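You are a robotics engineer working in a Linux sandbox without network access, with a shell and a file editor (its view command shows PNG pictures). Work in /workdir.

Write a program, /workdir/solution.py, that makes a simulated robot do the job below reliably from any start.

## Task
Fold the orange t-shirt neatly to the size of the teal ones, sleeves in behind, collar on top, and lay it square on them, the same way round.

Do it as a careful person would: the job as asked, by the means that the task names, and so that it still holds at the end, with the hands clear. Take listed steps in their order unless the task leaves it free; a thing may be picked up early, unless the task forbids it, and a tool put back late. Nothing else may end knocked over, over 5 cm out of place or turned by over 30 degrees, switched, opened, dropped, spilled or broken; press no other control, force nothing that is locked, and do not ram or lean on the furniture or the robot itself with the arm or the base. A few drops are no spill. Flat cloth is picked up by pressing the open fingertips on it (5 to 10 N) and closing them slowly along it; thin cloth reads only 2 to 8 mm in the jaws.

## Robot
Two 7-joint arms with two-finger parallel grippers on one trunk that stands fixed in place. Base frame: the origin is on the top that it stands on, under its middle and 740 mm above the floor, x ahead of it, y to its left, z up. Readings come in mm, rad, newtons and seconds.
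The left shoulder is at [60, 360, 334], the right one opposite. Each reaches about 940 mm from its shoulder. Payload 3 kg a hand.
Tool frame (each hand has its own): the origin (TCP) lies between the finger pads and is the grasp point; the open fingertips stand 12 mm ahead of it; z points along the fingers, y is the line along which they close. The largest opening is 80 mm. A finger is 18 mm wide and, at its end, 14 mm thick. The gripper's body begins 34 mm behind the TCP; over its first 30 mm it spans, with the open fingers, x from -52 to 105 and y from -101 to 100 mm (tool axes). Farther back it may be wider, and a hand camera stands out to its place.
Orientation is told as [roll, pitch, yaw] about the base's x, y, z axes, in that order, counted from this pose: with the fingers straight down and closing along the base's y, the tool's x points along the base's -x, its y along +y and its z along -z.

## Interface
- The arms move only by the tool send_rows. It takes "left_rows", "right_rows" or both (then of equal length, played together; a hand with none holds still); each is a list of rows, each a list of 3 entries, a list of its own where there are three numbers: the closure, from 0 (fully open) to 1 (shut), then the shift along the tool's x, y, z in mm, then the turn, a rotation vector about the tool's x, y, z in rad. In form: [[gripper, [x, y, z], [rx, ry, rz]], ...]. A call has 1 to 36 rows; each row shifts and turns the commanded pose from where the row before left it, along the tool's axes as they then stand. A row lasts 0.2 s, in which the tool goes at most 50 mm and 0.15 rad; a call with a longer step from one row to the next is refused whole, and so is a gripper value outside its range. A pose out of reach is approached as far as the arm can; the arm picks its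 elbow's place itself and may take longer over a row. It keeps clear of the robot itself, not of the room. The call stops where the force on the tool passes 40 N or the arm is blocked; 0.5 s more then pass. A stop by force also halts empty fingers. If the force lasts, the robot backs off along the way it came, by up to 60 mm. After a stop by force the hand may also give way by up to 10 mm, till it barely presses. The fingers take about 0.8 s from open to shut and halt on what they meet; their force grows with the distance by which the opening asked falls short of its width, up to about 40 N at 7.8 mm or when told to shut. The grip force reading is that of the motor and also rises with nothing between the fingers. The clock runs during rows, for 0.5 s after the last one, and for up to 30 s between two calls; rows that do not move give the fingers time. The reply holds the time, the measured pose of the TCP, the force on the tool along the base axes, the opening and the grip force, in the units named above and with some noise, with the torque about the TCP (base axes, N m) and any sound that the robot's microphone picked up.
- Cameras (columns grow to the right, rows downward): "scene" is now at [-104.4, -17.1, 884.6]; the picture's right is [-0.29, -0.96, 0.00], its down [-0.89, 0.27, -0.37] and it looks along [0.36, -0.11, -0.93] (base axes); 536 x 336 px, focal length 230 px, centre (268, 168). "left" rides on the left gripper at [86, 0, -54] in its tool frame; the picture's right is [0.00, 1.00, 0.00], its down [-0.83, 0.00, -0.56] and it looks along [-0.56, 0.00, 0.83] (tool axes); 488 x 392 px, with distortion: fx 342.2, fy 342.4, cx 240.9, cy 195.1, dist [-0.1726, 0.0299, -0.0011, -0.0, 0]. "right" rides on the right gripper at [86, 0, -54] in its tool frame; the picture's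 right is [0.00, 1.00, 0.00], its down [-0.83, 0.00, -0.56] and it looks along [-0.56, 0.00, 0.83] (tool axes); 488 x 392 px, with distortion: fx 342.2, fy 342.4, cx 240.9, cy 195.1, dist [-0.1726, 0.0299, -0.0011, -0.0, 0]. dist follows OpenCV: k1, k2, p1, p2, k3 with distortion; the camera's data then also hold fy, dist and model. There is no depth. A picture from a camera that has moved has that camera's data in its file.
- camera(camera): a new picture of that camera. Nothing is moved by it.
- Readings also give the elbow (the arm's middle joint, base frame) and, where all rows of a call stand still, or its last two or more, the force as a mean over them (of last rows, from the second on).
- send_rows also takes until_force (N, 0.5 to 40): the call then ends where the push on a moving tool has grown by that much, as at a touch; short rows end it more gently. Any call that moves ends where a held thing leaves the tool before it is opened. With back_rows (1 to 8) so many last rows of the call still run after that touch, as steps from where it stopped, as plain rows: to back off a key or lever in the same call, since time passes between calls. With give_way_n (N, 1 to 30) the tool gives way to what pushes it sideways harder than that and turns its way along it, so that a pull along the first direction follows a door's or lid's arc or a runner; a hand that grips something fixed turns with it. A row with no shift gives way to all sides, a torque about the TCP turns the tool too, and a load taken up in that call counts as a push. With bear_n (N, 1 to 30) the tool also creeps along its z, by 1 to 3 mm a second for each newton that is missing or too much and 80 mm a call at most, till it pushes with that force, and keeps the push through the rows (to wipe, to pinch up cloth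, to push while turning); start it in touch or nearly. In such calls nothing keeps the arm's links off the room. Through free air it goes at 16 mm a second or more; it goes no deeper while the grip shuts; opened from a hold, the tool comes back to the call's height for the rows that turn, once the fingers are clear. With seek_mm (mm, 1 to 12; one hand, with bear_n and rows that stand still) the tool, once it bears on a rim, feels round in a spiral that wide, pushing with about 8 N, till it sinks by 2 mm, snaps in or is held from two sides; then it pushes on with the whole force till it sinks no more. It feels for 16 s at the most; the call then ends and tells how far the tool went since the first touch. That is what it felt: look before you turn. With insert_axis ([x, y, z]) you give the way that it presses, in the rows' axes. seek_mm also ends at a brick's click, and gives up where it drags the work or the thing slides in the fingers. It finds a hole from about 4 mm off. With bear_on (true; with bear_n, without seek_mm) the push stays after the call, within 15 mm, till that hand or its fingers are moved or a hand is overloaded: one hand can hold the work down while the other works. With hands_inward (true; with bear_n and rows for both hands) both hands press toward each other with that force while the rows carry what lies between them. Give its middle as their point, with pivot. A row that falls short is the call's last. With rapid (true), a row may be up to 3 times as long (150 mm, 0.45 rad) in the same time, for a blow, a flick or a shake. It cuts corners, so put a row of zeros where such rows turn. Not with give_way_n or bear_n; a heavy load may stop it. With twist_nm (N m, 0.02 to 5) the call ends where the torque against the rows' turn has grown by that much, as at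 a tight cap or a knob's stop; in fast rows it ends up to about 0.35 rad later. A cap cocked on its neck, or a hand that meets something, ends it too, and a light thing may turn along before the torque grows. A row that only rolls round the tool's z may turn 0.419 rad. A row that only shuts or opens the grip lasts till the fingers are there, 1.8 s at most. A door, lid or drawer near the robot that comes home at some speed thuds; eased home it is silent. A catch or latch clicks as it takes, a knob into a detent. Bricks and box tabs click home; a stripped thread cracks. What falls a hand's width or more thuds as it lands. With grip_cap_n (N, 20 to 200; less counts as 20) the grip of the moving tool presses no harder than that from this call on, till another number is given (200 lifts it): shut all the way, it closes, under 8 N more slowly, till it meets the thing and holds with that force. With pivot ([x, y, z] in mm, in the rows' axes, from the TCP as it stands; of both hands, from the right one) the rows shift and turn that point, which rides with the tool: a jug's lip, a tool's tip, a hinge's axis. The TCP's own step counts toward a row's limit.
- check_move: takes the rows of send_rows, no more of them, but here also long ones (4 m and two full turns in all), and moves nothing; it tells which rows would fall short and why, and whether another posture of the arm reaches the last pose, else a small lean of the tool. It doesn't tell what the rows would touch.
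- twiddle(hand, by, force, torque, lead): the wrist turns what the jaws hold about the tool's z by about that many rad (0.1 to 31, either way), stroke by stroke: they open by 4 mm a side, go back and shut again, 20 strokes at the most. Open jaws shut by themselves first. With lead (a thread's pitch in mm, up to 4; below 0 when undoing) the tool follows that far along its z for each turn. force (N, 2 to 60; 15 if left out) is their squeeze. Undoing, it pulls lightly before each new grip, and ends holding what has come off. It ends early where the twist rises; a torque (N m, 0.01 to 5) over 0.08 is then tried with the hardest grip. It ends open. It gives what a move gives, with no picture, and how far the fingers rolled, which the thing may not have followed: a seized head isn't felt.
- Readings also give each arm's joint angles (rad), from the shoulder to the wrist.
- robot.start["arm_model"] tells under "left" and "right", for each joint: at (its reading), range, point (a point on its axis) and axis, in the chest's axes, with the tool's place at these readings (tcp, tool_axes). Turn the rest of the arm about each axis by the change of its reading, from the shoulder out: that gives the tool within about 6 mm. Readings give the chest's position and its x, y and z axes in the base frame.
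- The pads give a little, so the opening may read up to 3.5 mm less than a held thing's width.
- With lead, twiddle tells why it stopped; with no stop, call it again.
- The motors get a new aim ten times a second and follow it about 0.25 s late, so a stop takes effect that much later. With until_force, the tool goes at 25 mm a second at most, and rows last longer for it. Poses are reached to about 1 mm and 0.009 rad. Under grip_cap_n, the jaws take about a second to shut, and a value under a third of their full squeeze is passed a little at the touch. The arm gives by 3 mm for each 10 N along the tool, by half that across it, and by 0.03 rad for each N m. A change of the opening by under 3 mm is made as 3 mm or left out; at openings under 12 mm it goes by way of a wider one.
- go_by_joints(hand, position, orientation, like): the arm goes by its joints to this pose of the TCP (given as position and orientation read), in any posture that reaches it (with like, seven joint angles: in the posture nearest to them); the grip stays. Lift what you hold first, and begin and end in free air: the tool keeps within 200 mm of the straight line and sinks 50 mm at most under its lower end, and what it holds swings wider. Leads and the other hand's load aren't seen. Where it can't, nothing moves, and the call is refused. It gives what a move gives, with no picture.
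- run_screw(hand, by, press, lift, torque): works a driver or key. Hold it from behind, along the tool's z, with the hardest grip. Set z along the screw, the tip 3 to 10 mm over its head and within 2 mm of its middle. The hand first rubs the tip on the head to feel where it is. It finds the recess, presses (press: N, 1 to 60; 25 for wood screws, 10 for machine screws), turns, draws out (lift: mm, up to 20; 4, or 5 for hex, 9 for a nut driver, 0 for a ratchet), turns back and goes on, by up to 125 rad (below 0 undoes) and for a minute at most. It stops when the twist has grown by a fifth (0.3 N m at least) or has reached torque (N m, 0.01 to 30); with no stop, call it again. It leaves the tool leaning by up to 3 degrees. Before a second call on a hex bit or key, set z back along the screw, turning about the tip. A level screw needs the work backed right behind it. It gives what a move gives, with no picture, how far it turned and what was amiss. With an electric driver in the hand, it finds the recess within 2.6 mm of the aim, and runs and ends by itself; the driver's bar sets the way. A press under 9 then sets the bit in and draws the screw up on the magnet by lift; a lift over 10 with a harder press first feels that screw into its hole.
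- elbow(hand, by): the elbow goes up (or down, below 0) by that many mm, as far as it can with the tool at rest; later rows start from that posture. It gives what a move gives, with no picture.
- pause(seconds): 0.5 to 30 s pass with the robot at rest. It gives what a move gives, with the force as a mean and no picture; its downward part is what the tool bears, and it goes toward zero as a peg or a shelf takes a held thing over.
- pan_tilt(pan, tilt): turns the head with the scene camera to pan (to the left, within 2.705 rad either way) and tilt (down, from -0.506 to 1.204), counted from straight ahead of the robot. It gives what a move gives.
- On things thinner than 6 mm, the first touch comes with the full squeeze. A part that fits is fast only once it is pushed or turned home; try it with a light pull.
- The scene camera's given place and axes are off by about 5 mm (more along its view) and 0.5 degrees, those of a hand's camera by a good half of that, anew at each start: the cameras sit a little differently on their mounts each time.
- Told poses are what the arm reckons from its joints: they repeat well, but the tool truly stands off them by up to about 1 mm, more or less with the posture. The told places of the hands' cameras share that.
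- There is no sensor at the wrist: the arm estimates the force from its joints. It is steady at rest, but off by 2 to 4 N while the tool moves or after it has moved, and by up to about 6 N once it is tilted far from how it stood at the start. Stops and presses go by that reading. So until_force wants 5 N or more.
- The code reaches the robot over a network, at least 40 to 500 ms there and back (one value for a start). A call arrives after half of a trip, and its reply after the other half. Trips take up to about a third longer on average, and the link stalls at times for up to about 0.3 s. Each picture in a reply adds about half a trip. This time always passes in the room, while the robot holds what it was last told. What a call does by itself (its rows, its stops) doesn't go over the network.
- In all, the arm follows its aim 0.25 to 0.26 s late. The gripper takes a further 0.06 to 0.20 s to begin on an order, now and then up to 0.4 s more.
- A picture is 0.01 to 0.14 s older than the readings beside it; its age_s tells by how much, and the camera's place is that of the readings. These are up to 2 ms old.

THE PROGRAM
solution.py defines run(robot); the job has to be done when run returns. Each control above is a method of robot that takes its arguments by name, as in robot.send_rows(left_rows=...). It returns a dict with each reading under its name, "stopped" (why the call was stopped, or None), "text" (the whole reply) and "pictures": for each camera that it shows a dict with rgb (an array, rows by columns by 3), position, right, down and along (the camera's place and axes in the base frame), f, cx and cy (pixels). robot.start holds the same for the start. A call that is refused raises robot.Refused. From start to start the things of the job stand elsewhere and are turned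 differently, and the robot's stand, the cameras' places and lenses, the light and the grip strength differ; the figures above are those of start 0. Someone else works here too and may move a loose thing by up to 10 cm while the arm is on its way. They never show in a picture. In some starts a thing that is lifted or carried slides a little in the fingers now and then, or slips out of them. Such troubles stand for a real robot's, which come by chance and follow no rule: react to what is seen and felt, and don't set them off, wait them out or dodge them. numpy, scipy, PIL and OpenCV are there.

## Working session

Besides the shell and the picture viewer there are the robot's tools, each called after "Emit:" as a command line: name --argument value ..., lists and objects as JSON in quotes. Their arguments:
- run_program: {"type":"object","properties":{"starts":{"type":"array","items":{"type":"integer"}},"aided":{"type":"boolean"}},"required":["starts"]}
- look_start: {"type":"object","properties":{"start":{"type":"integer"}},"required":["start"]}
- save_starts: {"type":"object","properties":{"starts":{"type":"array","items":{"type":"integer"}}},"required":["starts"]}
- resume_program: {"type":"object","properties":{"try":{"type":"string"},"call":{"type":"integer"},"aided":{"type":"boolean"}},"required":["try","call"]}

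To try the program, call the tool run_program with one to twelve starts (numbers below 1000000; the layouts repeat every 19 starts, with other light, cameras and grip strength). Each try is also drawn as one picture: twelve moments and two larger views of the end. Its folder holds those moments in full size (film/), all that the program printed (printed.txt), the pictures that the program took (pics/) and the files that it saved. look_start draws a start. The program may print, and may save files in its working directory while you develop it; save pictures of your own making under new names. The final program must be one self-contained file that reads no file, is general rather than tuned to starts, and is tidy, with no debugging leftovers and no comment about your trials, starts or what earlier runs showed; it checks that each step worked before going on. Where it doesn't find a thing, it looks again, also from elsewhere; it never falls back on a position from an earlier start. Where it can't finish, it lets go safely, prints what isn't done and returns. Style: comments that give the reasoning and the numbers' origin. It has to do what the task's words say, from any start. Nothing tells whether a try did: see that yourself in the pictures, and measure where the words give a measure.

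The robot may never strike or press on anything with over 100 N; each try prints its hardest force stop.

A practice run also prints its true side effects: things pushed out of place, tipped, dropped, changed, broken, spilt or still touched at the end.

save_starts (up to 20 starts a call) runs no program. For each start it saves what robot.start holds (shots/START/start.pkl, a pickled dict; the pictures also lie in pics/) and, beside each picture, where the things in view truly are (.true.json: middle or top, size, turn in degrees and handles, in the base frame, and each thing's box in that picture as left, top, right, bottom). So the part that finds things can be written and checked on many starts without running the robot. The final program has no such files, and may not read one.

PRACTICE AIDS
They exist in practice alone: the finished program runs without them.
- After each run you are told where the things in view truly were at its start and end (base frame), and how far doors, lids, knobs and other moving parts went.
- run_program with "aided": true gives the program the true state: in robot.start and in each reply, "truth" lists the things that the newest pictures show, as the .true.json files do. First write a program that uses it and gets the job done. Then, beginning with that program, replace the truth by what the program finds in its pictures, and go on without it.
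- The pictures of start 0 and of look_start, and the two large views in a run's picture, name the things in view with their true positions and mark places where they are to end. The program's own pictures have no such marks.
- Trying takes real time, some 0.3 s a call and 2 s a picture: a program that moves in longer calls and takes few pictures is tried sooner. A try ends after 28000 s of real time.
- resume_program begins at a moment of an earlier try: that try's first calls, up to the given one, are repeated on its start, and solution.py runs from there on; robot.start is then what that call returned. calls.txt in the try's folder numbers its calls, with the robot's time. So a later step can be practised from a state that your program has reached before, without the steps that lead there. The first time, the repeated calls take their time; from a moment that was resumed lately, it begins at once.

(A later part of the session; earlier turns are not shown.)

View /tmp/m0.png

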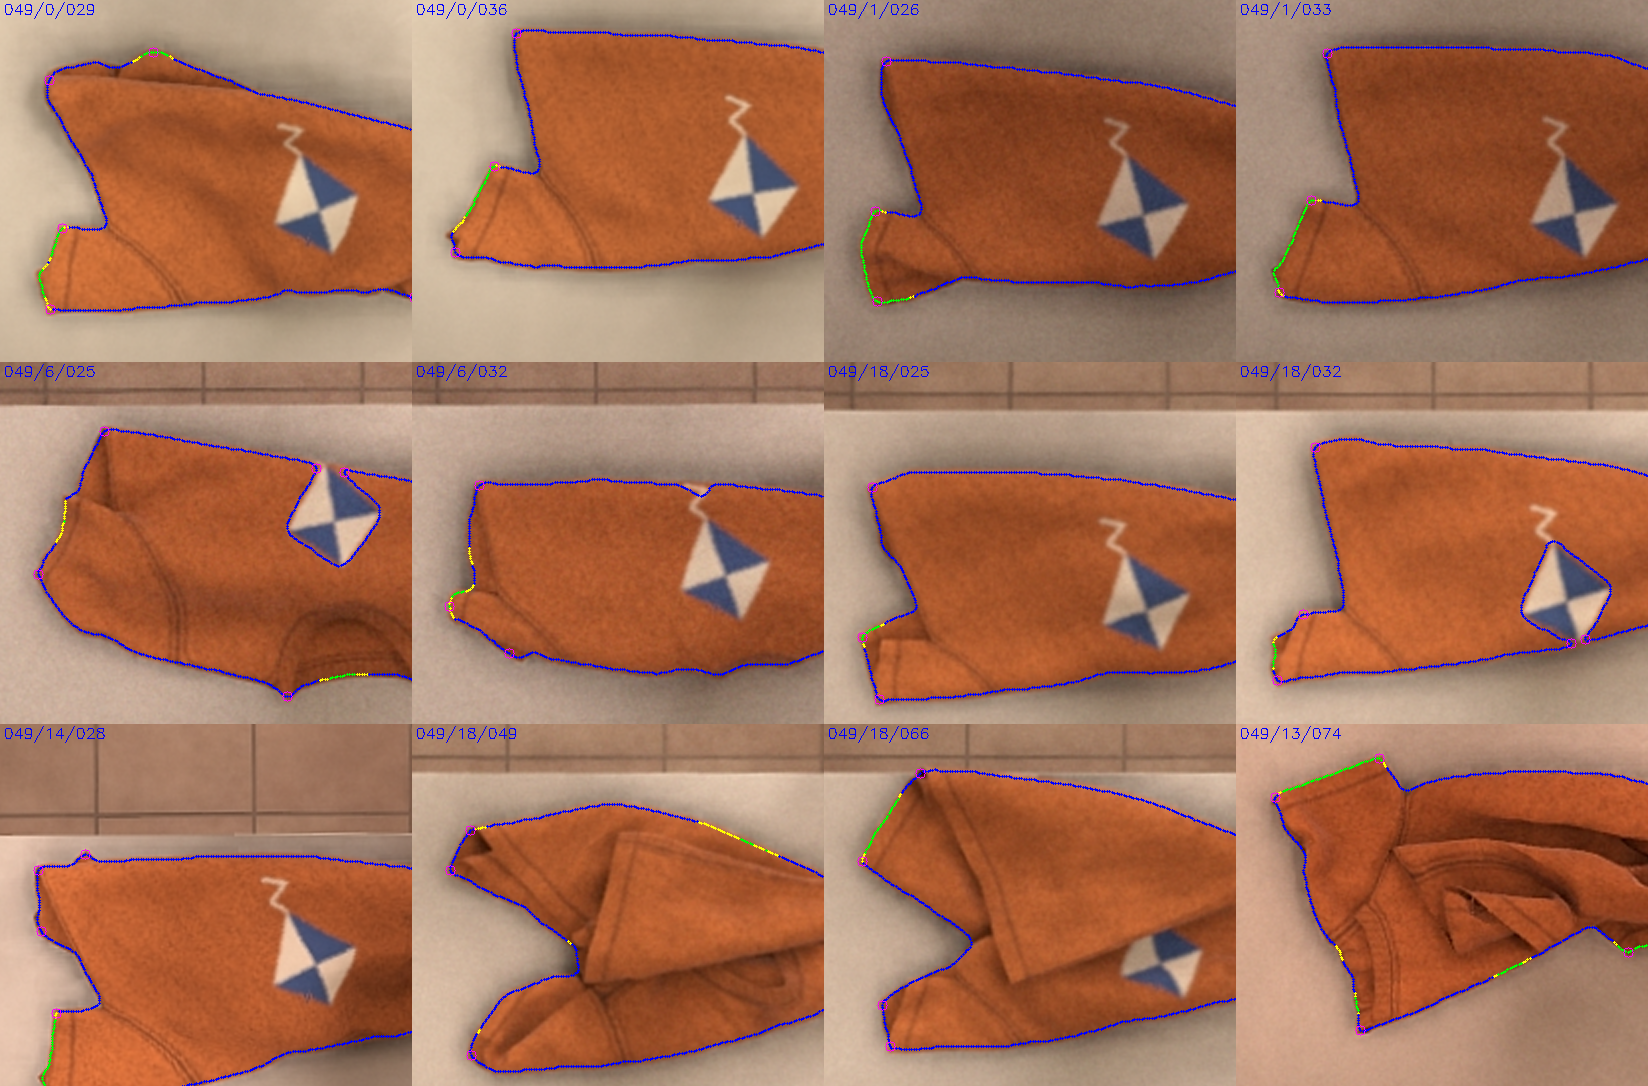

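```bash
cd /workdir/src; wc -l *.py; cat a_base.py b_see.py
```

```text
  124 a_base.py
  238 b_see.py
  167 c_arms.py
  884 core.py
  262 d_spread.py
   93 e_fold.py
   11 t1.py
    8 t2.py
   22 t3.py
   26 z_dev.py
 1835 total
import cv2
import numpy as np
from scipy import ndimage
from scipy.spatial.transform import Rotation

# Lengths are in mm and angles in rad, in the base frame. A hand's place is
# that of its fingertips, which stand 12 mm ahead of the TCP.
SIDE = {"left": 1, "right": -1}
SHOULDER = {"left": np.array([60.0, 360.0]), "right": np.array([60.0, -360.0])}
TIP = 12.0
DOWN = np.diag([-1.0, 1.0, -1.0])  # tool axes with the fingers straight down
CAMERA_OUT = -np.pi / 2           # times SIDE: the yaw in the middle of the wrist's range


class Trouble(Exception):
    """A step did not give what the next one needs."""


class Missed(Trouble):
    """A pinch failed before anything was lifted, so the step can begin anew."""


# ---------------------------------------------------------------- geometry

def vec(*values):
    return np.array(values, float)


def norm(v):
    return float(np.linalg.norm(v))


def unit(v):
    return np.asarray(v, float) / max(norm(v), 1e-9)


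def heading(v):
    return float(np.arctan2(v[1], v[0]))


def way(angle):
    return vec(np.cos(angle), np.sin(angle))


def left_of(v):
    return vec(-v[1], v[0])


def wrap(angle):
    return (angle + np.pi) % (2 * np.pi) - np.pi


def other(hand):
    return "right" if hand == "left" else "left"


def tool_axes(roll=0.0, pitch=0.0, yaw=0.0):
    return Rotation.from_euler("xyz", [roll, pitch, yaw]).as_matrix() @ DOWN


def lean(toward, angle):
    """The turn that tips the wrist over the fingertips toward a direction."""
    return Rotation.from_rotvec(angle * vec(*left_of(toward), 0)).as_matrix()


def posture(hand, tip, axes):
    """Joint angles with the elbow up, for a wrist that leans in the arm's plane.

    From the arm model: the last joints lie 219 mm behind the fingertips and
    88 mm aside; upper arm and forearm span 326.6 and 392.8 mm, and their
    offsets at the elbow add 0.255 and 0.467 rad.
    """
    wrist = vec(*tip) - 219 * axes[:, 2] - [*SHOULDER[hand], 334]
    swing = heading(wrist)
    tilt = np.arctan2(-axes[:2, 2] @ way(swing), -axes[2, 2])
    out, up = norm(wrist[:2]) - 88 * np.cos(tilt), wrist[2] + 88 * np.sin(tilt)
    upper, fore, span = 326.6, 392.8, np.hypot(out, up)

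    def corner(a, b, opposite):
        return np.arccos(np.clip((a * a + b * b - opposite ** 2) / (2 * a * b), -1, 1))

    q4 = np.pi + 0.467 - corner(upper, fore, span)
    q2 = np.pi / 2 - np.arctan2(up, out) - corner(upper, span, fore) - 0.255
    yaw = heading(-(lean(way(swing), -tilt) @ axes)[:, 0])
    q7 = wrap(SIDE[hand] * (yaw - swing) + np.pi / 4) - np.pi / 4
    return [float(q) for q in (-SIDE[hand] * swing, q2, 0, q4, 0, np.pi - q2 - q4 + tilt, q7)]


def eased(hand, tip, axes, toward=None, least=0.0):
    """Lean the wrist away from the shoulder till the elbow (stop: 3.04) has room."""
    if toward is None:
        toward = unit(vec(*tip[:2]) - SHOULDER[hand])
    for angle in np.arange(least, 0.8, 0.03):
        leaning = lean(toward, angle) @ axes
        if posture(hand, tip, leaning)[3] < 2.92:
            break
    return leaning


def nearest_x(y):
    """The least x for a low hand at this y, leaning by 0.6 rad.

    The wrist, then 124 mm beyond the fingertips, has to stay 290 mm from the
    shoulder; nearer than 115 mm the gripper's body would meet the head's mast.
    """
    return max(115.0, 60 + np.sqrt(max(290 ** 2 - (360 - abs(y)) ** 2, 0)) - 124)


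def trail(height, length):
    """How far behind the hands the end of a dragged cloth lies.

    The hanging part is a catenary, held taut by the friction (0.3) of the part
    that lies.
    """
    lying = np.linspace(1, length, 400)
    a = 0.3 * lying
    i = np.argmin(abs(lying + np.sqrt(height ** 2 + 2 * a * height) - length))
    return lying[i] + a[i] * np.arccosh(1 + height / a[i])


def height_for(distance, length):
    return min(range(40, int(length), 5), key=lambda z: abs(trail(z, length) - distance))


# ------------------------------------------------------------------ seeing

CELL = 2.0                   # mm a cell in the views from above
CORNER = vec(-240.0, -800.0)  # base x, y of cell 0, 0; rows run along x
CELLS = (500, 830)


def project(picture, points):
    """Pixels of base-frame points; far outside the picture where it can't see them."""
    rays = points - np.asarray(picture["position"])
    depth = rays @ np.asarray(picture["along"])
    x, y = (rays @ np.asarray(picture[k]) / np.maximum(depth, 1e-3) for k in ("right", "down"))
    r2 = np.minimum(x * x + y * y, 99)
    if "dist" in picture:
        k1, k2, p1, p2, k3 = picture["dist"]
        k = 1 + r2 * (k1 + r2 * (k2 + r2 * k3))
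        x, y = (x * k + 2 * p1 * x * y + p2 * (r2 + 2 * x * x),
                y * k + 2 * p2 * x * y + p1 * (r2 + 2 * y * y))
    pixels = np.stack([picture["cx"] + picture["f"] * x,
                       picture["cy"] + picture.get("fy", picture["f"]) * y], -1)
    pixels[(depth < 1) | (r2 > (1.3 if "dist" in picture else 9))] = -1e4
    return pixels.astype(np.float32)


def sample(picture, places, height):
    """Colours of a 2-D array of x, y places at a height; black where unseen."""
    points = np.concatenate([places, np.full(places.shape[:-1] + (1,), float(height))], -1)
    pixels = project(picture, points)
    return cv2.remap(picture["rgb"], pixels[..., 0], pixels[..., 1], cv2.INTER_LINEAR).astype(np.float32)


def disc(radius):
    size = 2 * int(round(radius / CELL)) + 1
    return cv2.getStructuringElement(cv2.MORPH_ELLIPSE, (size, size))


def morph(mask, operation, radius):
    return cv2.morphologyEx(mask.astype(np.uint8), operation, disc(radius)) > 0


def places_of(mask):
    return CORNER + CELL * np.argwhere(mask)


def at(grid, places):
    cells = np.rint((np.asarray(places) - CORNER) / CELL).astype(int)
    cells = np.clip(cells, 0, np.array(CELLS) - 1)
    return grid[cells[..., 0], cells[..., 1]]


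PLACES = CORNER + CELL * np.moveaxis(np.indices(CELLS), 0, -1)


class Patch:
    """The largest piece of a mask, with its holes (a print, a shadow) filled."""

    def __init__(self, mask):
        labels, count = ndimage.label(morph(morph(mask, cv2.MORPH_OPEN, 2), cv2.MORPH_CLOSE, 3))
        self.area = 0.0
        self.mask = np.zeros(CELLS, bool)
        if not count:
            return
        self.mask = ndimage.binary_fill_holes(labels == 1 + np.argmax(np.bincount(labels.ravel())[1:]))
        self.points = places_of(self.mask)
        self.area = len(self.points) * CELL ** 2
        self.middle = self.points.mean(0)
        rings, _ = cv2.findContours(self.mask.astype(np.uint8), cv2.RETR_EXTERNAL, cv2.CHAIN_APPROX_NONE)
        ring = CORNER + CELL * max(rings, key=len)[:, 0, ::-1]
        if np.sum(ring[:, 0] * np.roll(ring[:, 1], -1) - ring[:, 1] * np.roll(ring[:, 0], -1)) < 0:
            ring = ring[::-1]
        ring = ndimage.gaussian_filter1d(ring, 1.0, axis=0, mode="wrap")
        ring = np.vstack([ring, ring[:1]])
        run = np.r_[0, np.cumsum(np.linalg.norm(np.diff(ring, axis=0), axis=1))]
        even = np.arange(0, run[-1], CELL)
        self.outline = np.stack([np.interp(even, run, c) for c in ring.T], -1)  # anticlockwise

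    def extreme(self, direction):
        return self.outline[np.argmax(self.outline @ direction)]

    def inward(self, place, radius=45):
        """From a place on the outline toward the cloth around it."""
        near = self.points[np.linalg.norm(self.points - place, axis=1) < radius]
        return unit(near.mean(0) - place)

    def corners(self, least=0.8):
        """Indices into the outline where it turns outward sharply, over 24 mm each way."""
        before = self.outline - np.roll(self.outline, 12, 0)
        after = np.roll(self.outline, -12, 0) - self.outline
        bend = wrap(np.arctan2(after[:, 1], after[:, 0]) - np.arctan2(before[:, 1], before[:, 0]))
        peak = ndimage.maximum_filter1d(bend, 21, mode="wrap")
        return np.flatnonzero((bend == peak) & (bend > least))


class Box:
    """The rectangle round a folded shirt; `top` points to its collar end.

    It is set by the way that most of the outline runs. Without a guess for
    `top`, that is the short side with the notch and the sloping shoulders.
    """

    def __init__(self, patch, guess=None):
        along = np.roll(patch.outline, -5, 0) - np.roll(patch.outline, 5, 0)
        runs = np.exp(4j * np.arctan2(along[:, 1], along[:, 0]))
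        mean = runs.mean()
        for _ in range(3):
            mean = runs[abs(np.angle(runs / mean)) < 1.0].mean()
        sides = [way(np.angle(mean) / 4 + k * np.pi / 2) for k in range(4)]

        def notched(top):
            reach = patch.points @ top
            return np.ptp(reach) - np.count_nonzero(reach > reach.max() - 20) / 10

        self.top = max(sides, key=notched if guess is None else lambda top: top @ guess)
        self.side = -left_of(self.top)
        ends = np.percentile(patch.points @ self.top, [0.2, 99.8])
        flanks = np.percentile(patch.points @ self.side, [0.5, 99.5])
        self.length, self.width = np.ptp(ends) + CELL, np.ptp(flanks) + CELL
        self.middle = ends.mean() * self.top + flanks.mean() * self.side
        self.fill = patch.area / (self.length * self.width)

    def corners(self):
        return np.array([self.middle + i * self.length / 2 * self.top + j * self.width / 2 * self.side
                         for i, j in ((1, 1), (1, -1), (-1, -1), (-1, 1))])

    def outside(self, place):
        """How far a place lies outside the rectangle (below 0: inside)."""
        offset = np.asarray(place) - self.middle
        return np.maximum(abs(offset @ self.top) - self.length / 2, abs(offset @ self.side) - self.width / 2)


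class View:
    """A picture laid flat at one height and sorted by colour.

    Ratios of the channels hardly change with the light. In logs of red to green
    and green to blue, the table has about 0.15, 0.1, the floor 0.3, 0.2, the
    orange cloth 0.65, 0.6 and the teal cloth -0.4, 0.
    """

    def __init__(self, picture, height=3.0):
        self.picture = picture
        self.rgb = sample(picture, PLACES, height)
        self.seen = morph(self.rgb.max(-1) > 0, cv2.MORPH_ERODE, 4)
        red, green, blue = np.moveaxis(np.log(cv2.GaussianBlur(self.rgb, (0, 0), 0.6) + 4), -1, 0)
        self.warmth = red - blue
        self.light = green
        self.orange = self.seen & (red - green > 0.42) & (self.warmth > 0.8)
        self.teal = self.seen & (red - green < -0.14) & (green - blue > -0.15)
        self.blue = self.seen & (self.warmth < -0.15) & (green - blue < -0.15)

    def kite(self, cloth):
        """Where the blue of the print shows; it is on the chest, so this tells the front."""
        hull = np.zeros(CELLS, np.uint8)
        cv2.fillConvexPoly(hull, cv2.convexHull(np.argwhere(cloth.mask)[:, ::-1].astype(np.int32)), 1)
        blue = places_of(morph(self.blue & (hull > 0), cv2.MORPH_OPEN, 2))
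        return blue.mean(0) if len(blue) > 25 else None

    def far_edge(self):
        """Where the table ends ahead, and whether it ends in free air.

        The robot stands square to the table, so the edge is a step that most of
        a row shows: to the warmer floor, or else to the shade at a wall's foot.
        """
        x = PLACES[:, 0, 0]
        plain = (self.seen & ~morph(self.orange | self.teal, cv2.MORPH_DILATE, 8)
                 & (abs(PLACES[..., 1]) < 330) & (PLACES[..., 0] > 230))
        both = plain[:-6] & plain[6:]
        rows = np.flatnonzero(both.sum(1) > 80)

        def step(grid):
            return np.array([np.median((grid[r + 6] - grid[r])[both[r]]) for r in rows])

        warmer, darker = step(self.warmth), -step(self.light)
        free = warmer.max() > 0.1
        rise = warmer if free else darker
        strong = np.flatnonzero(rise > 0.6 * rise.max())
        return float(np.mean(x[rows[strong[strong < strong[0] + 8]] + 3])), bool(free)


def stitching(view, cloth):
    """How plainly a line of stitches runs 9 to 24 mm inside each point of the outline.

    Cuffs and the hem have one, folds do not. The darkness of the line against
    its two sides is averaged over 44 mm of the outline.
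    """
    along = np.roll(cloth.outline, -5, 0) - np.roll(cloth.outline, 5, 0)
    along /= np.linalg.norm(along, axis=1, keepdims=True) + 1e-9
    depths = np.arange(5.0, 29.0)
    inside = cloth.outline[:, None] + depths[None, :, None] * (along @ [[0, 1], [-1, 0]])[:, None]
    red = np.log(sample(view.picture, inside, 3)[..., 0] + 4)
    line = np.minimum(red[:, :-8], red[:, 8:]) - red[:, 4:-4]
    line = ndimage.maximum_filter1d(np.clip(line, -0.1, 0.12), 3, axis=1)
    return ndimage.uniform_filter1d(line, 22, axis=0, mode="wrap").max(1)



def free_cuff(view, cloth, held):
    """The ends of a cuff that lies free at the far end of a wedge, the upper one first.

    A cuff is a straight, stitched stretch between two corners, 100 mm long if
    all of it shows. The sleeve lies on the collar's side of the wedge.
    """
    stitched, corners, count = stitching(view, cloth), cloth.corners(0.6), len(cloth.outline)
    best, found = 0.045, None
    for first in corners:
        for last in corners:
            stretch = np.arange(first, first + (last - first) % count + 1) % count
            ends = cloth.outline[[first, last]]
            chord, out = ends[1] - ends[0], ends.mean(0) - held
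            if not (50 < norm(chord) < 115 and len(stretch) < 70 and norm(out) > 370):
                continue
            bulge = abs((cloth.outline[stretch] - ends[0]) @ left_of(unit(chord))).max()
            score = stitched[stretch].mean() + norm(chord) / 1e4
            if bulge < 11 and unit(chord) @ left_of(unit(out)) > 0.6 and score > best:
                best, found = score, ends
    if found is None:
        return None
    body = cloth.points[np.linalg.norm(cloth.points - held, axis=1) > 280].mean(0)
    aside = (found - held) @ left_of(unit(body - held))
    return found[np.argsort(-aside * np.sign(aside.sum()))]


def collar(cloth, near_y):
    """The middle between the collar's peaks on a flat shirt, its turn, and the misfit.

    The profile is the flat shirt's: peaks 52 mm from the middle, the neck 17 mm
    and the shoulder seams, 125 mm out, 40 mm below them.
    """
    far = np.where(cloth.mask, PLACES[..., 0], -999).max(0)
    across = np.arange(-76.0, 77.0, CELL)
    profile = -np.interp(abs(across), [0, 20, 38, 51, 62, 125], [18, 16, 10, 0, 12, 40])
    fits = []
    for y in np.arange(near_y - 70, near_y + 71, CELL):
        seen = np.interp(y + across, PLACES[0, :, 1], far) - profile
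        for slope in np.arange(-0.3, 0.31, 0.03):
            x = np.median(seen - slope * across)
            fits.append((np.minimum(abs(seen - slope * across - x), 25).mean(), x, y, slope))
    misfit, x, y, slope = min(fits)
    return vec(x, y), -np.arctan(slope), misfit
```

```bash
cd /workdir/src; cat c_arms.py
```

```text
# ------------------------------------------------------------------ moving

class Arms:
    """Turns waypoints into rows and keeps track of what the hands were told."""

    def __init__(self, robot):
        self.robot = robot
        self.last = robot.start
        self.aim = {hand: self.pose(hand) for hand in SIDE}
        self.told = {hand: self.gap(hand) if self.gap(hand) > 20 else 0.0 for hand in SIDE}

    def pose(self, hand):
        axes = tool_axes(*self.last[hand + "_orientation"])
        return vec(*self.last[hand + "_position"]) + TIP * axes[:, 2], axes

    def gap(self, hand):
        return self.last[hand + "_finger_gap"]

    def holds(self, hand):
        """Shut on nothing the jaws read 0; on one fold of this cloth, over 1 mm."""
        return self.told[hand] == 0 and 0.6 < self.gap(hand) < 20

    def picture(self, camera):
        return self.robot.camera(camera=camera)["pictures"][camera]

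    def _steps(self, ways, pace):
        """Cut waypoints (tip, axes, opening, least rows; None keeps) into rows."""
        now = {hand: (*self.aim[hand], self.told[hand]) for hand in ways}
        steps = {hand: [] for hand in ways}
        for points in zip(*ways.values()):
            count, legs = 1, {}
            for hand, point in zip(ways, points):
                *goal, least = (list(point) + [None] * 3)[:4]
                tip, axes, opening = (old if new is None else new for old, new in zip(now[hand], goal))
                tip = vec(*tip)
                turn = Rotation.from_matrix(now[hand][1].T @ axes).as_rotvec()
                count = max(count, least or 1, norm(tip - now[hand][0]) / pace, norm(turn) / 0.14)
                legs[hand] = (now[hand], tip, turn, opening)
                now[hand] = (tip, axes, opening)
            count = int(np.ceil(count))
            for hand, ((tip0, axes0, opening0), tip, turn, opening) in legs.items():
                for part in np.arange(1, count + 1) / count:
                    steps[hand].append((tip0 + (tip - tip0) * part,
                                        axes0 @ Rotation.from_rotvec(turn * part).as_matrix(),
                                        opening0 + (opening - opening0) * part))
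        return steps

    def _rows(self, hand, steps):
        tip0, axes0 = self.aim[hand]
        rows = []
        for tip, axes, opening in steps:
            shift = tip - TIP * axes[:, 2] - (tip0 - TIP * axes0[:, 2])
            rows.append([float(np.clip(1 - opening / 80, 0, 1)), (axes0.T @ shift).tolist(),
                         Rotation.from_matrix(axes0.T @ axes).as_rotvec().tolist()])
            tip0, axes0 = tip, axes
        return rows

    def can(self, ways):
        steps = self._steps(ways, 1e4)
        reply = self.robot.check_move(**{hand + "_rows": self._rows(hand, s[:36]) for hand, s in steps.items()})
        return "every row is in reach" in reply["text"]

    def move(self, ways, pace=44, slack=12):
        """Follow the waypoints of one hand or both, at `pace` mm a row."""
        steps = self._steps(ways, pace)
        while any(steps.values()):
            part = {hand: s[:36] for hand, s in steps.items()}
            steps = {hand: s[36:] for hand, s in steps.items()}
            self.last = self.robot.send_rows(**{hand + "_rows": self._rows(hand, s) for hand, s in part.items()})
            miss = max(norm(self.pose(hand)[0] - s[-1][0]) for hand, s in part.items())
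            for hand, s in part.items():
                self.aim[hand], self.told[hand] = s[-1][:2], s[-1][2]
            if self.last["stopped"] or miss > slack:
                for hand in part:
                    self.aim[hand] = self.pose(hand)
                raise Trouble(self.last["stopped"] or "a hand fell short of its goal")

    def carry(self, ways, pace=36):
        self.move(ways, pace, slack=25)
        if not all(self.holds(hand) for hand in ways):
            raise Trouble("the cloth slipped out of the fingers")

    def jump(self, hand, tip, axes):
        """Go through free air by the joints, into the elbow-up posture."""
        tip = vec(*tip)
        try:
            self.last = self.robot.go_by_joints(
                hand=hand, position=(tip - TIP * axes[:, 2]).tolist(),
                orientation=Rotation.from_matrix(axes @ DOWN).as_euler("xyz").tolist(),
                like=posture(hand, tip, axes))
        except self.robot.Refused:
            return False
        there = norm(self.pose(hand)[0] - tip) < 10
        self.aim[hand] = (tip, axes) if there else self.pose(hand)
        return there

    def park(self, hand):
        """Out to the hand's own side, clear of the other arm and of its camera's view."""
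        tip = vec(440, SIDE[hand] * 480, 320)
        if norm(self.pose(hand)[0] - tip) > 20:
            self.jump(hand, tip, tool_axes(yaw=-SIDE[hand] * 0.5))

    def grips(self, hand, place, across, yaw):
        """Tool axes that close level along a direction at a place, nearest to a yaw first."""
        found = []
        for turned in (heading(across) - np.pi / 2, heading(across) + np.pi / 2):
            toward = left_of(across) * np.sign(left_of(across) @ (place - SHOULDER[hand]))
            axes = eased(hand, (*place, 40), tool_axes(yaw=turned), toward)
            joints = posture(hand, (*place, 0), axes)
            # The camera stands out 105 mm, 66 mm behind the fingertips: it has to
            # clear the table and the head's mast.
            camera = vec(*place, 0) + 105 * axes[:, 0] - 66 * axes[:, 2]
            if joints[3] < 3.0 and camera[2] > 22 and axes[2, 2] < -0.8 and -3.0 < joints[6] < 1.7:
                found.append((abs(wrap(turned - yaw)) + 9 * (norm(camera[:2]) < 110), axes))
        return [axes for _, axes in sorted(found, key=lambda pair: pair[0])]

    def hover(self, hand, place, across, yaw=None, turns=(0, 0.35, -0.35, 0.7, -0.7, 1.1, -1.1, 1.57)):
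        """Bring a hand over a place, closing along a direction or as near to it as it can."""
        yaw = SIDE[hand] * CAMERA_OUT if yaw is None else yaw
        for turn in turns:
            for axes in self.grips(hand, place, way(heading(across) + turn), yaw):
                if self.jump(hand, (*place, 130), axes) and self.can({hand: [((*place, 0),)]}):
                    return
        raise Trouble("the %s hand can't reach the cloth there" % hand)

    def yielding(self, ways):
        """A move in touch with the cloth, where a stop by force does no harm."""
        try:
            self.move(ways)
        except Trouble:
            pass

    def press(self, places, opening, floor=0.0):
        """From above: set the open fingertips on the cloth with 5 to 10 N.

        The arm gives 3 mm for 10 N, so a goal level with the table presses about
        right; where the force has not risen the hand goes a little deeper.
        """
        level = {hand: floor + 1 + 9 * abs(self.aim[hand][1][2, 0]) + opening / 2 * abs(self.aim[hand][1][2, 1])
                 for hand in places}
        self.move({hand: [((*p, level[hand] + 50), None, opening), ((*p, level[hand] + 14),)]
                   for hand, p in places.items()})
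        free = {hand: self.last[hand + "_ft_force"][2] for hand in places}
        self.yielding({hand: [((*p, level[hand]), None, None, 3), (None,)] for hand, p in places.items()})
        for _ in range(2):
            light = {hand: self.last[hand + "_ft_force"][2] - free[hand] < 3 for hand in places}
            if any(light.values()) and not self.last["stopped"]:
                self.yielding({hand: [(self.aim[hand][0] - [0, 0, 2 * light[hand]],), (None,)] for hand in places})

    def shut(self, hands):
        for _ in range(3):  # a stop by force halts the fingers, so they are told again
            self.yielding({hand: [(None, None, 0.0)] for hand in hands})
            if max(self.gap(hand) for hand in hands) < 16:
                break
        if not all(self.holds(hand) for hand in hands):
            raise Missed("a pinch came up empty")

    def pinch(self, places, opening):
        self.press(places, opening)
        self.shut(places)

    def let_go(self, hands, opening=44.0):
        """Open, and rise clear of the cloth, a little toward each hand's own side."""
        self.yielding({hand: [(None, None, opening)] for hand in hands})
        self.move({hand: [(self.aim[hand][0] + [10, SIDE[hand] * 20, 90], None, opening)] for hand in hands}, slack=40)
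```

```bash
cd /workdir/src; cat d_spread.py
```

```text
# ------------------------------------------------------------- the table

# The flat shirt, as its pictures measure it: from the collar to the hem, across
# the body, and between the places where two hands pinch its cuffs.
LENGTH, WIDTH, CUFF_SPAN = 450.0, 320.0, 430.0
PILE_TOP = 42.0  # two shirts of 21 mm
AHEAD = vec(1, 0)


class Table:
    """What is known of the place of work, and the ways to look at it."""

    def __init__(self, arms):
        self.arms = arms
        self.edge, self.free_edge = 480.0, False
        self.pile = None
        self.lane = 0.0  # y of the line along which the shirt is laid out

    def view_from(self, hand, x, y, z, height=3.0):
        """Look straight down from a hand; a pitch of 0.59 undoes its camera's slant."""
        arms = self.arms
        if not arms.holds(other(hand)):
            arms.park(other(hand))
        # The camera then stands 105 mm short of the fingertips, toward the shoulder.
        swing = heading(vec(x, y) - SHOULDER[hand])
        yaw = swing if SIDE[hand] * swing > 0 else 0.0
        out = max(norm(vec(x, y) + 105 * way(yaw) - SHOULDER[hand]), 340)
        tip = vec(*(SHOULDER[hand] + out * unit(vec(x, y) + 105 * way(yaw) - SHOULDER[hand])), z)
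        if norm(arms.pose(hand)[0] - tip) > 30:
            arms.jump(hand, tip, tool_axes(pitch=0.59, yaw=yaw))
        return View(arms.picture(hand), height)

    def cloth_in(self, view):
        return Patch(view.orange & (PLACES[..., 0] > -120) & (PLACES[..., 0] < self.edge + 40))

    def look(self, hand, y=None, height=3.0):
        """A view of the whole lane, and the shirt in it."""
        view = self.view_from(hand, max(self.edge - 175, 215), self.lane if y is None else y, 440, height)
        cloth = self.cloth_in(view)
        if cloth.area < 8000:
            raise Trouble("the shirt is not where it was laid")
        return view, cloth

    def find_shirt(self):
        """Search the table, then look from right above, where a heap's height doesn't shift its outline."""
        for hand, y in (("right", 0), ("right", -250), ("left", 300), ("left", 560)):
            cloth = self.cloth_in(self.view_from(hand, 270, y, 440))
            if cloth.area > 8000:
                hand = "right" if cloth.middle[1] < 230 else "left"
                view = self.view_from(hand, max(cloth.middle[0], 195), cloth.middle[1], 380 + 60 * (cloth.area > 45000))
                return view, self.cloth_in(view)
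        raise Trouble("the orange shirt is nowhere to be seen")

    def find_pile(self):
        """Search from where it was last seen, until a view from above shows all of it."""
        tries = [vec(300, 430), vec(180, 600), vec(280, 100), vec(250, -200), vec(300, -430)]
        if self.pile:
            tries.insert(0, self.pile.middle)
        for place in tries:
            for _ in range(2):
                view = self.view_from("left" if place[1] > 60 else "right", *place, 400, PILE_TOP - 10)
                teal = Patch(view.teal)
                if teal.area < 4000:
                    break
                whole = view.seen[morph(teal.mask, cv2.MORPH_DILATE, 6)].all()
                if whole and teal.area > 27000 and norm(teal.middle - place) < 130:
                    self.pile = Box(teal)
                    return
                place = teal.middle
        raise Trouble("the teal shirts are nowhere to be seen")

    def clear_of_pile(self, distance):
        """The y nearest to the robot's middle that keeps this distance from the pile."""
        side = np.sign(self.pile.middle[1])
        return float(side * np.clip((side * self.pile.corners()[:, 1]).min() - distance, -110, 0))

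    def survey(self):
        """Find the pile, the table's far edge, and a lane with room for the sleeves."""
        self.arms.robot.pan_tilt(pan=0.0, tilt=1.15)
        self.find_pile()
        self.lane = self.clear_of_pile(262)
        view = self.view_from("right", 290, self.lane, 440, 0)
        self.edge, self.free_edge = View(self.arms.picture("scene"), 0).far_edge()
        closer, free = view.far_edge()  # the head's camera errs by up to 25 mm
        self.edge = closer if free and abs(closer - self.edge) < 45 else self.edge - 20
        if not self.free_edge:
            self.edge -= 100  # the gripper's body has to stay off the wall

    def check_unmoved(self, hand, cloth, place):
        """The hovering hand has to see the cloth around a place as it was seen before."""
        view = View(self.arms.picture(hand))
        near = view.seen & (np.linalg.norm(PLACES - place, axis=-1) < 50) & (view.light > np.log(45))
        near &= ~morph(cloth.mask, cv2.MORPH_GRADIENT, 10)
        if near.sum() > 100 and np.mean(view.orange[near] != cloth.mask[near]) > 0.3:
            raise Missed("the shirt has been moved")


def again(arms, step, *values):
    """Do a step that begins with a look; after a missed pinch, let go and do it anew."""
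    for _ in range(2):
        try:
            return step(*values)
        except Missed:
            arms.let_go([hand for hand in SIDE if arms.aim[hand][0][2] < 100])
    return step(*values)


def side_by_side(arms, points, middle, roll=0.0):
    """Waypoints (x, half span, z, least lean) for two hands that close along x.

    Their cameras point outward; `roll` parts the wrists over a narrow span.
    """
    ways = {hand: [] for hand in SIDE}
    last = {hand: arms.aim[hand][0] for hand in SIDE}
    for x, half, z, *least in points:
        goal = {hand: vec(x, middle + side * half, z) for hand, side in SIDE.items()}
        count = int(np.ceil(max(max(norm(goal[h] - last[h]) for h in SIDE), 1) / 108))
        for hand, side in SIDE.items():
            upright = lean(vec(0, side), roll) @ tool_axes(yaw=side * CAMERA_OUT)
            for part in np.arange(1, count + 1) / count:
                tip = last[hand] + (goal[hand] - last[hand]) * part
                ways[hand].append((tip, eased(hand, tip, upright, AHEAD, *least)))
        last = goal
    return ways


# ------------------------------------------------- from a heap to a flat shirt

class Spreading:
    """Cuff, other cuff, hem: each hold shows the corners for the next one."""

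    def __init__(self, arms, table):
        self.arms, self.table = arms, table

    def run(self):
        self.take_cuffs()
        self.lay_by_cuffs()
        self.lay_by_hem(again(self.arms, self.take_hem))

    def take(self, hand, cloth, place, across, opening):
        self.arms.hover(hand, place, across)
        self.table.check_unmoved(hand, cloth, place)
        self.arms.pinch({hand: place}, opening)

    def take_corner(self, cloth, corner):
        """Pinch across the last 23 mm of a corner, so that no other layer comes along."""
        inward = cloth.inward(corner, 30)
        self.take("right", cloth, corner + 14 * inward, left_of(inward), 32)

    def take_loose_corner(self):
        """The corner of a heap that is most likely a cuff's or the hem's: far out and stitched."""
        view, cloth = self.table.find_shirt()
        corners = cloth.corners()
        if not len(corners):
            corners = np.arange(len(cloth.outline))
        stitched = ndimage.maximum_filter1d(stitching(view, cloth), 29, mode="wrap")[corners]
        score = np.linalg.norm(cloth.outline[corners] - cloth.middle, axis=1) + 250 * np.minimum(stitched, 0.05)
        self.take_corner(cloth, cloth.outline[corners[np.argmax(score)]])

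    def draw_out(self, twist):
        """Hang the shirt from the right hand and drag it out along the table into a wedge."""
        arms, table = self.arms, self.table
        x, lane = min(table.edge - 140, 330), max(table.lane, -70)
        start, end = vec(x, lane + 120, 500), vec(340, lane - 300, 60)
        top = vec(max(x, 300), lane + 70, 570)  # from a cuff to the far hem corner is 535 mm
        points = [(tip, eased("right", tip, tool_axes(yaw=np.pi / 2 + twist)))
                  for tip in (top, start, (start + end) / 2, end)]
        arms.carry({"right": [(arms.aim["right"][0] + [0, 0, 110],), points[0], (None, None, None, 3)] + points[1:]}, 42)
        return end[:2]

    def take_cuffs(self):
        """Get the cuffs so that the shirt's front will face away from the robot.

        That is so if the wedge shows its front with the collar near, or its back
        with the collar far. A free cuff more than 490 mm off means that the hand
        has a corner of the hem. Else the hand changes to the wedge's far end.
        """
        arms, twist = self.arms, 0.0
        again(arms, self.take_loose_corner)
        for _ in range(6):
            held = self.draw_out(twist)
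            view, cloth = self.table.look("left", held[1] + 340)
            cuff, kite = free_cuff(view, cloth, held), view.kite(cloth)
            if cuff is not None and norm(cuff[0] - held) < 490 and (cuff[0, 0] < cuff[1, 0]) == (kite is not None):
                inward = cloth.inward(cuff[0])
                try:
                    return self.take("left", cloth, cuff[0] + 17 * inward, inward, 36)
                except Missed:
                    arms.let_go(["left"])
                    arms.park("left")
                    continue
            arms.park("left")
            if cuff is None and kite is not None and not twist:
                # The sleeve has rolled under: turn the print toward the wedge's middle.
                twist = 0.7 * np.sign(kite[0] - cloth.middle[0])
                continue
            twist = 0.0
            farthest = cloth.outline[np.argmax(np.linalg.norm(cloth.outline - held, axis=1))]
            arms.let_go(["right"])
            self.take_corner(cloth, farthest if cuff is None else cuff[0])
        raise Trouble("no second sleeve shows")

    def inward_path(self, half, length, goal):
        """Waypoints that drag a hanging cloth in till its end lies at x = goal.

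        Over a free edge the end is first dipped and drawn up over it, so that it
        trails; short of a wall it is set down where it hangs.
        """
        table = self.table
        near = max(nearest_x(abs(table.lane) + half) + 30, 185)
        taut = (near, half, height_for(goal - near, length))
        if not table.free_edge:
            return [(goal, half, length - 10), (goal - 60, half, height_for(60, length) - 10), taut]
        low = max(taut[2], length - 170)
        return [(table.edge + 60, half, length - 100), (table.edge - 40, half, low - 30), taut]

    def lay_by_cuffs(self):
        """Stretch the shirt between its cuffs and lay it down with its hem flat near the far edge."""
        arms, table = self.arms, self.table
        half, out = CUFF_SPAN / 2, table.edge + (60 if table.free_edge else -30)
        arms.carry(side_by_side(arms, [(min(out, 400), half - 25, 330), (out - 40, half, 430), (out, half, 400)],
                                table.lane), 42)
        path = self.inward_path(half, 310, table.edge - 35)  # the hem hangs 310 mm under the cuffs
        x = nearest_x(abs(table.lane) + 100) + 20
        arms.carry(side_by_side(arms, path + [(x + 35, 130, path[-1][2] * 0.7), (x, 100, 50)], table.lane))
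        arms.let_go(SIDE)

    def take_hem(self):
        arms, table = self.arms, self.table
        _, cloth = table.look("right")
        corners = {hand: cloth.extreme(unit((1.3, side))) for hand, side in SIDE.items()}
        hem = corners["left"] - corners["right"]
        line = np.linspace(corners["right"], corners["left"], 30)
        stray = np.linalg.norm(line[:, None] - cloth.outline[None], axis=-1).min(1).max()
        if abs(norm(hem) - WIDTH) > 75 or stray > 35 or abs(hem[0]) > 110:
            raise Trouble("the hem does not lie open")
        inward = {hand: cloth.inward(corner) for hand, corner in corners.items()}
        places = {hand: corners[hand] + 19 * inward[hand] for hand in SIDE}
        for hand in ("right", "left"):
            arms.hover(hand, places[hand], inward[hand])
        table.check_unmoved("left", cloth, places["left"])
        arms.pinch(places, 36)
        return min(norm(places["left"] - places["right"]) / 2 + 4, WIDTH / 2 - 12)

    def lay_by_hem(self, half):
        """Hang the shirt from its hem and lay it on its front, collar and sleeves flat and far.

        The table is shorter than the shirt, so the hem's end is let down in loose
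        folds near the robot; the last hang will shake these out.
        """
        arms, table = self.arms, self.table
        out, goal, length = table.edge + (60 if table.free_edge else -20), table.edge - 15, LENGTH - 10
        x = min(out, 430)
        arms.carry(side_by_side(arms, [(x, half, 120), (x, half, 510), (out, half, 500)], table.lane), 42)
        path = self.inward_path(half, length, goal)
        if table.free_edge:  # drawn low and far over the edge, the sleeves open out
            path[:2] = [(out, half, 200), (out - 90, half, 70), (max(out - 200, 270), half, 70)]
        x = nearest_x(abs(table.lane) + 120) + 10
        arms.carry(side_by_side(arms, path + [(x, 120, height_for(goal - x, length)), (x, 120, 55)], table.lane))
        arms.let_go(SIDE, 36.0)
```

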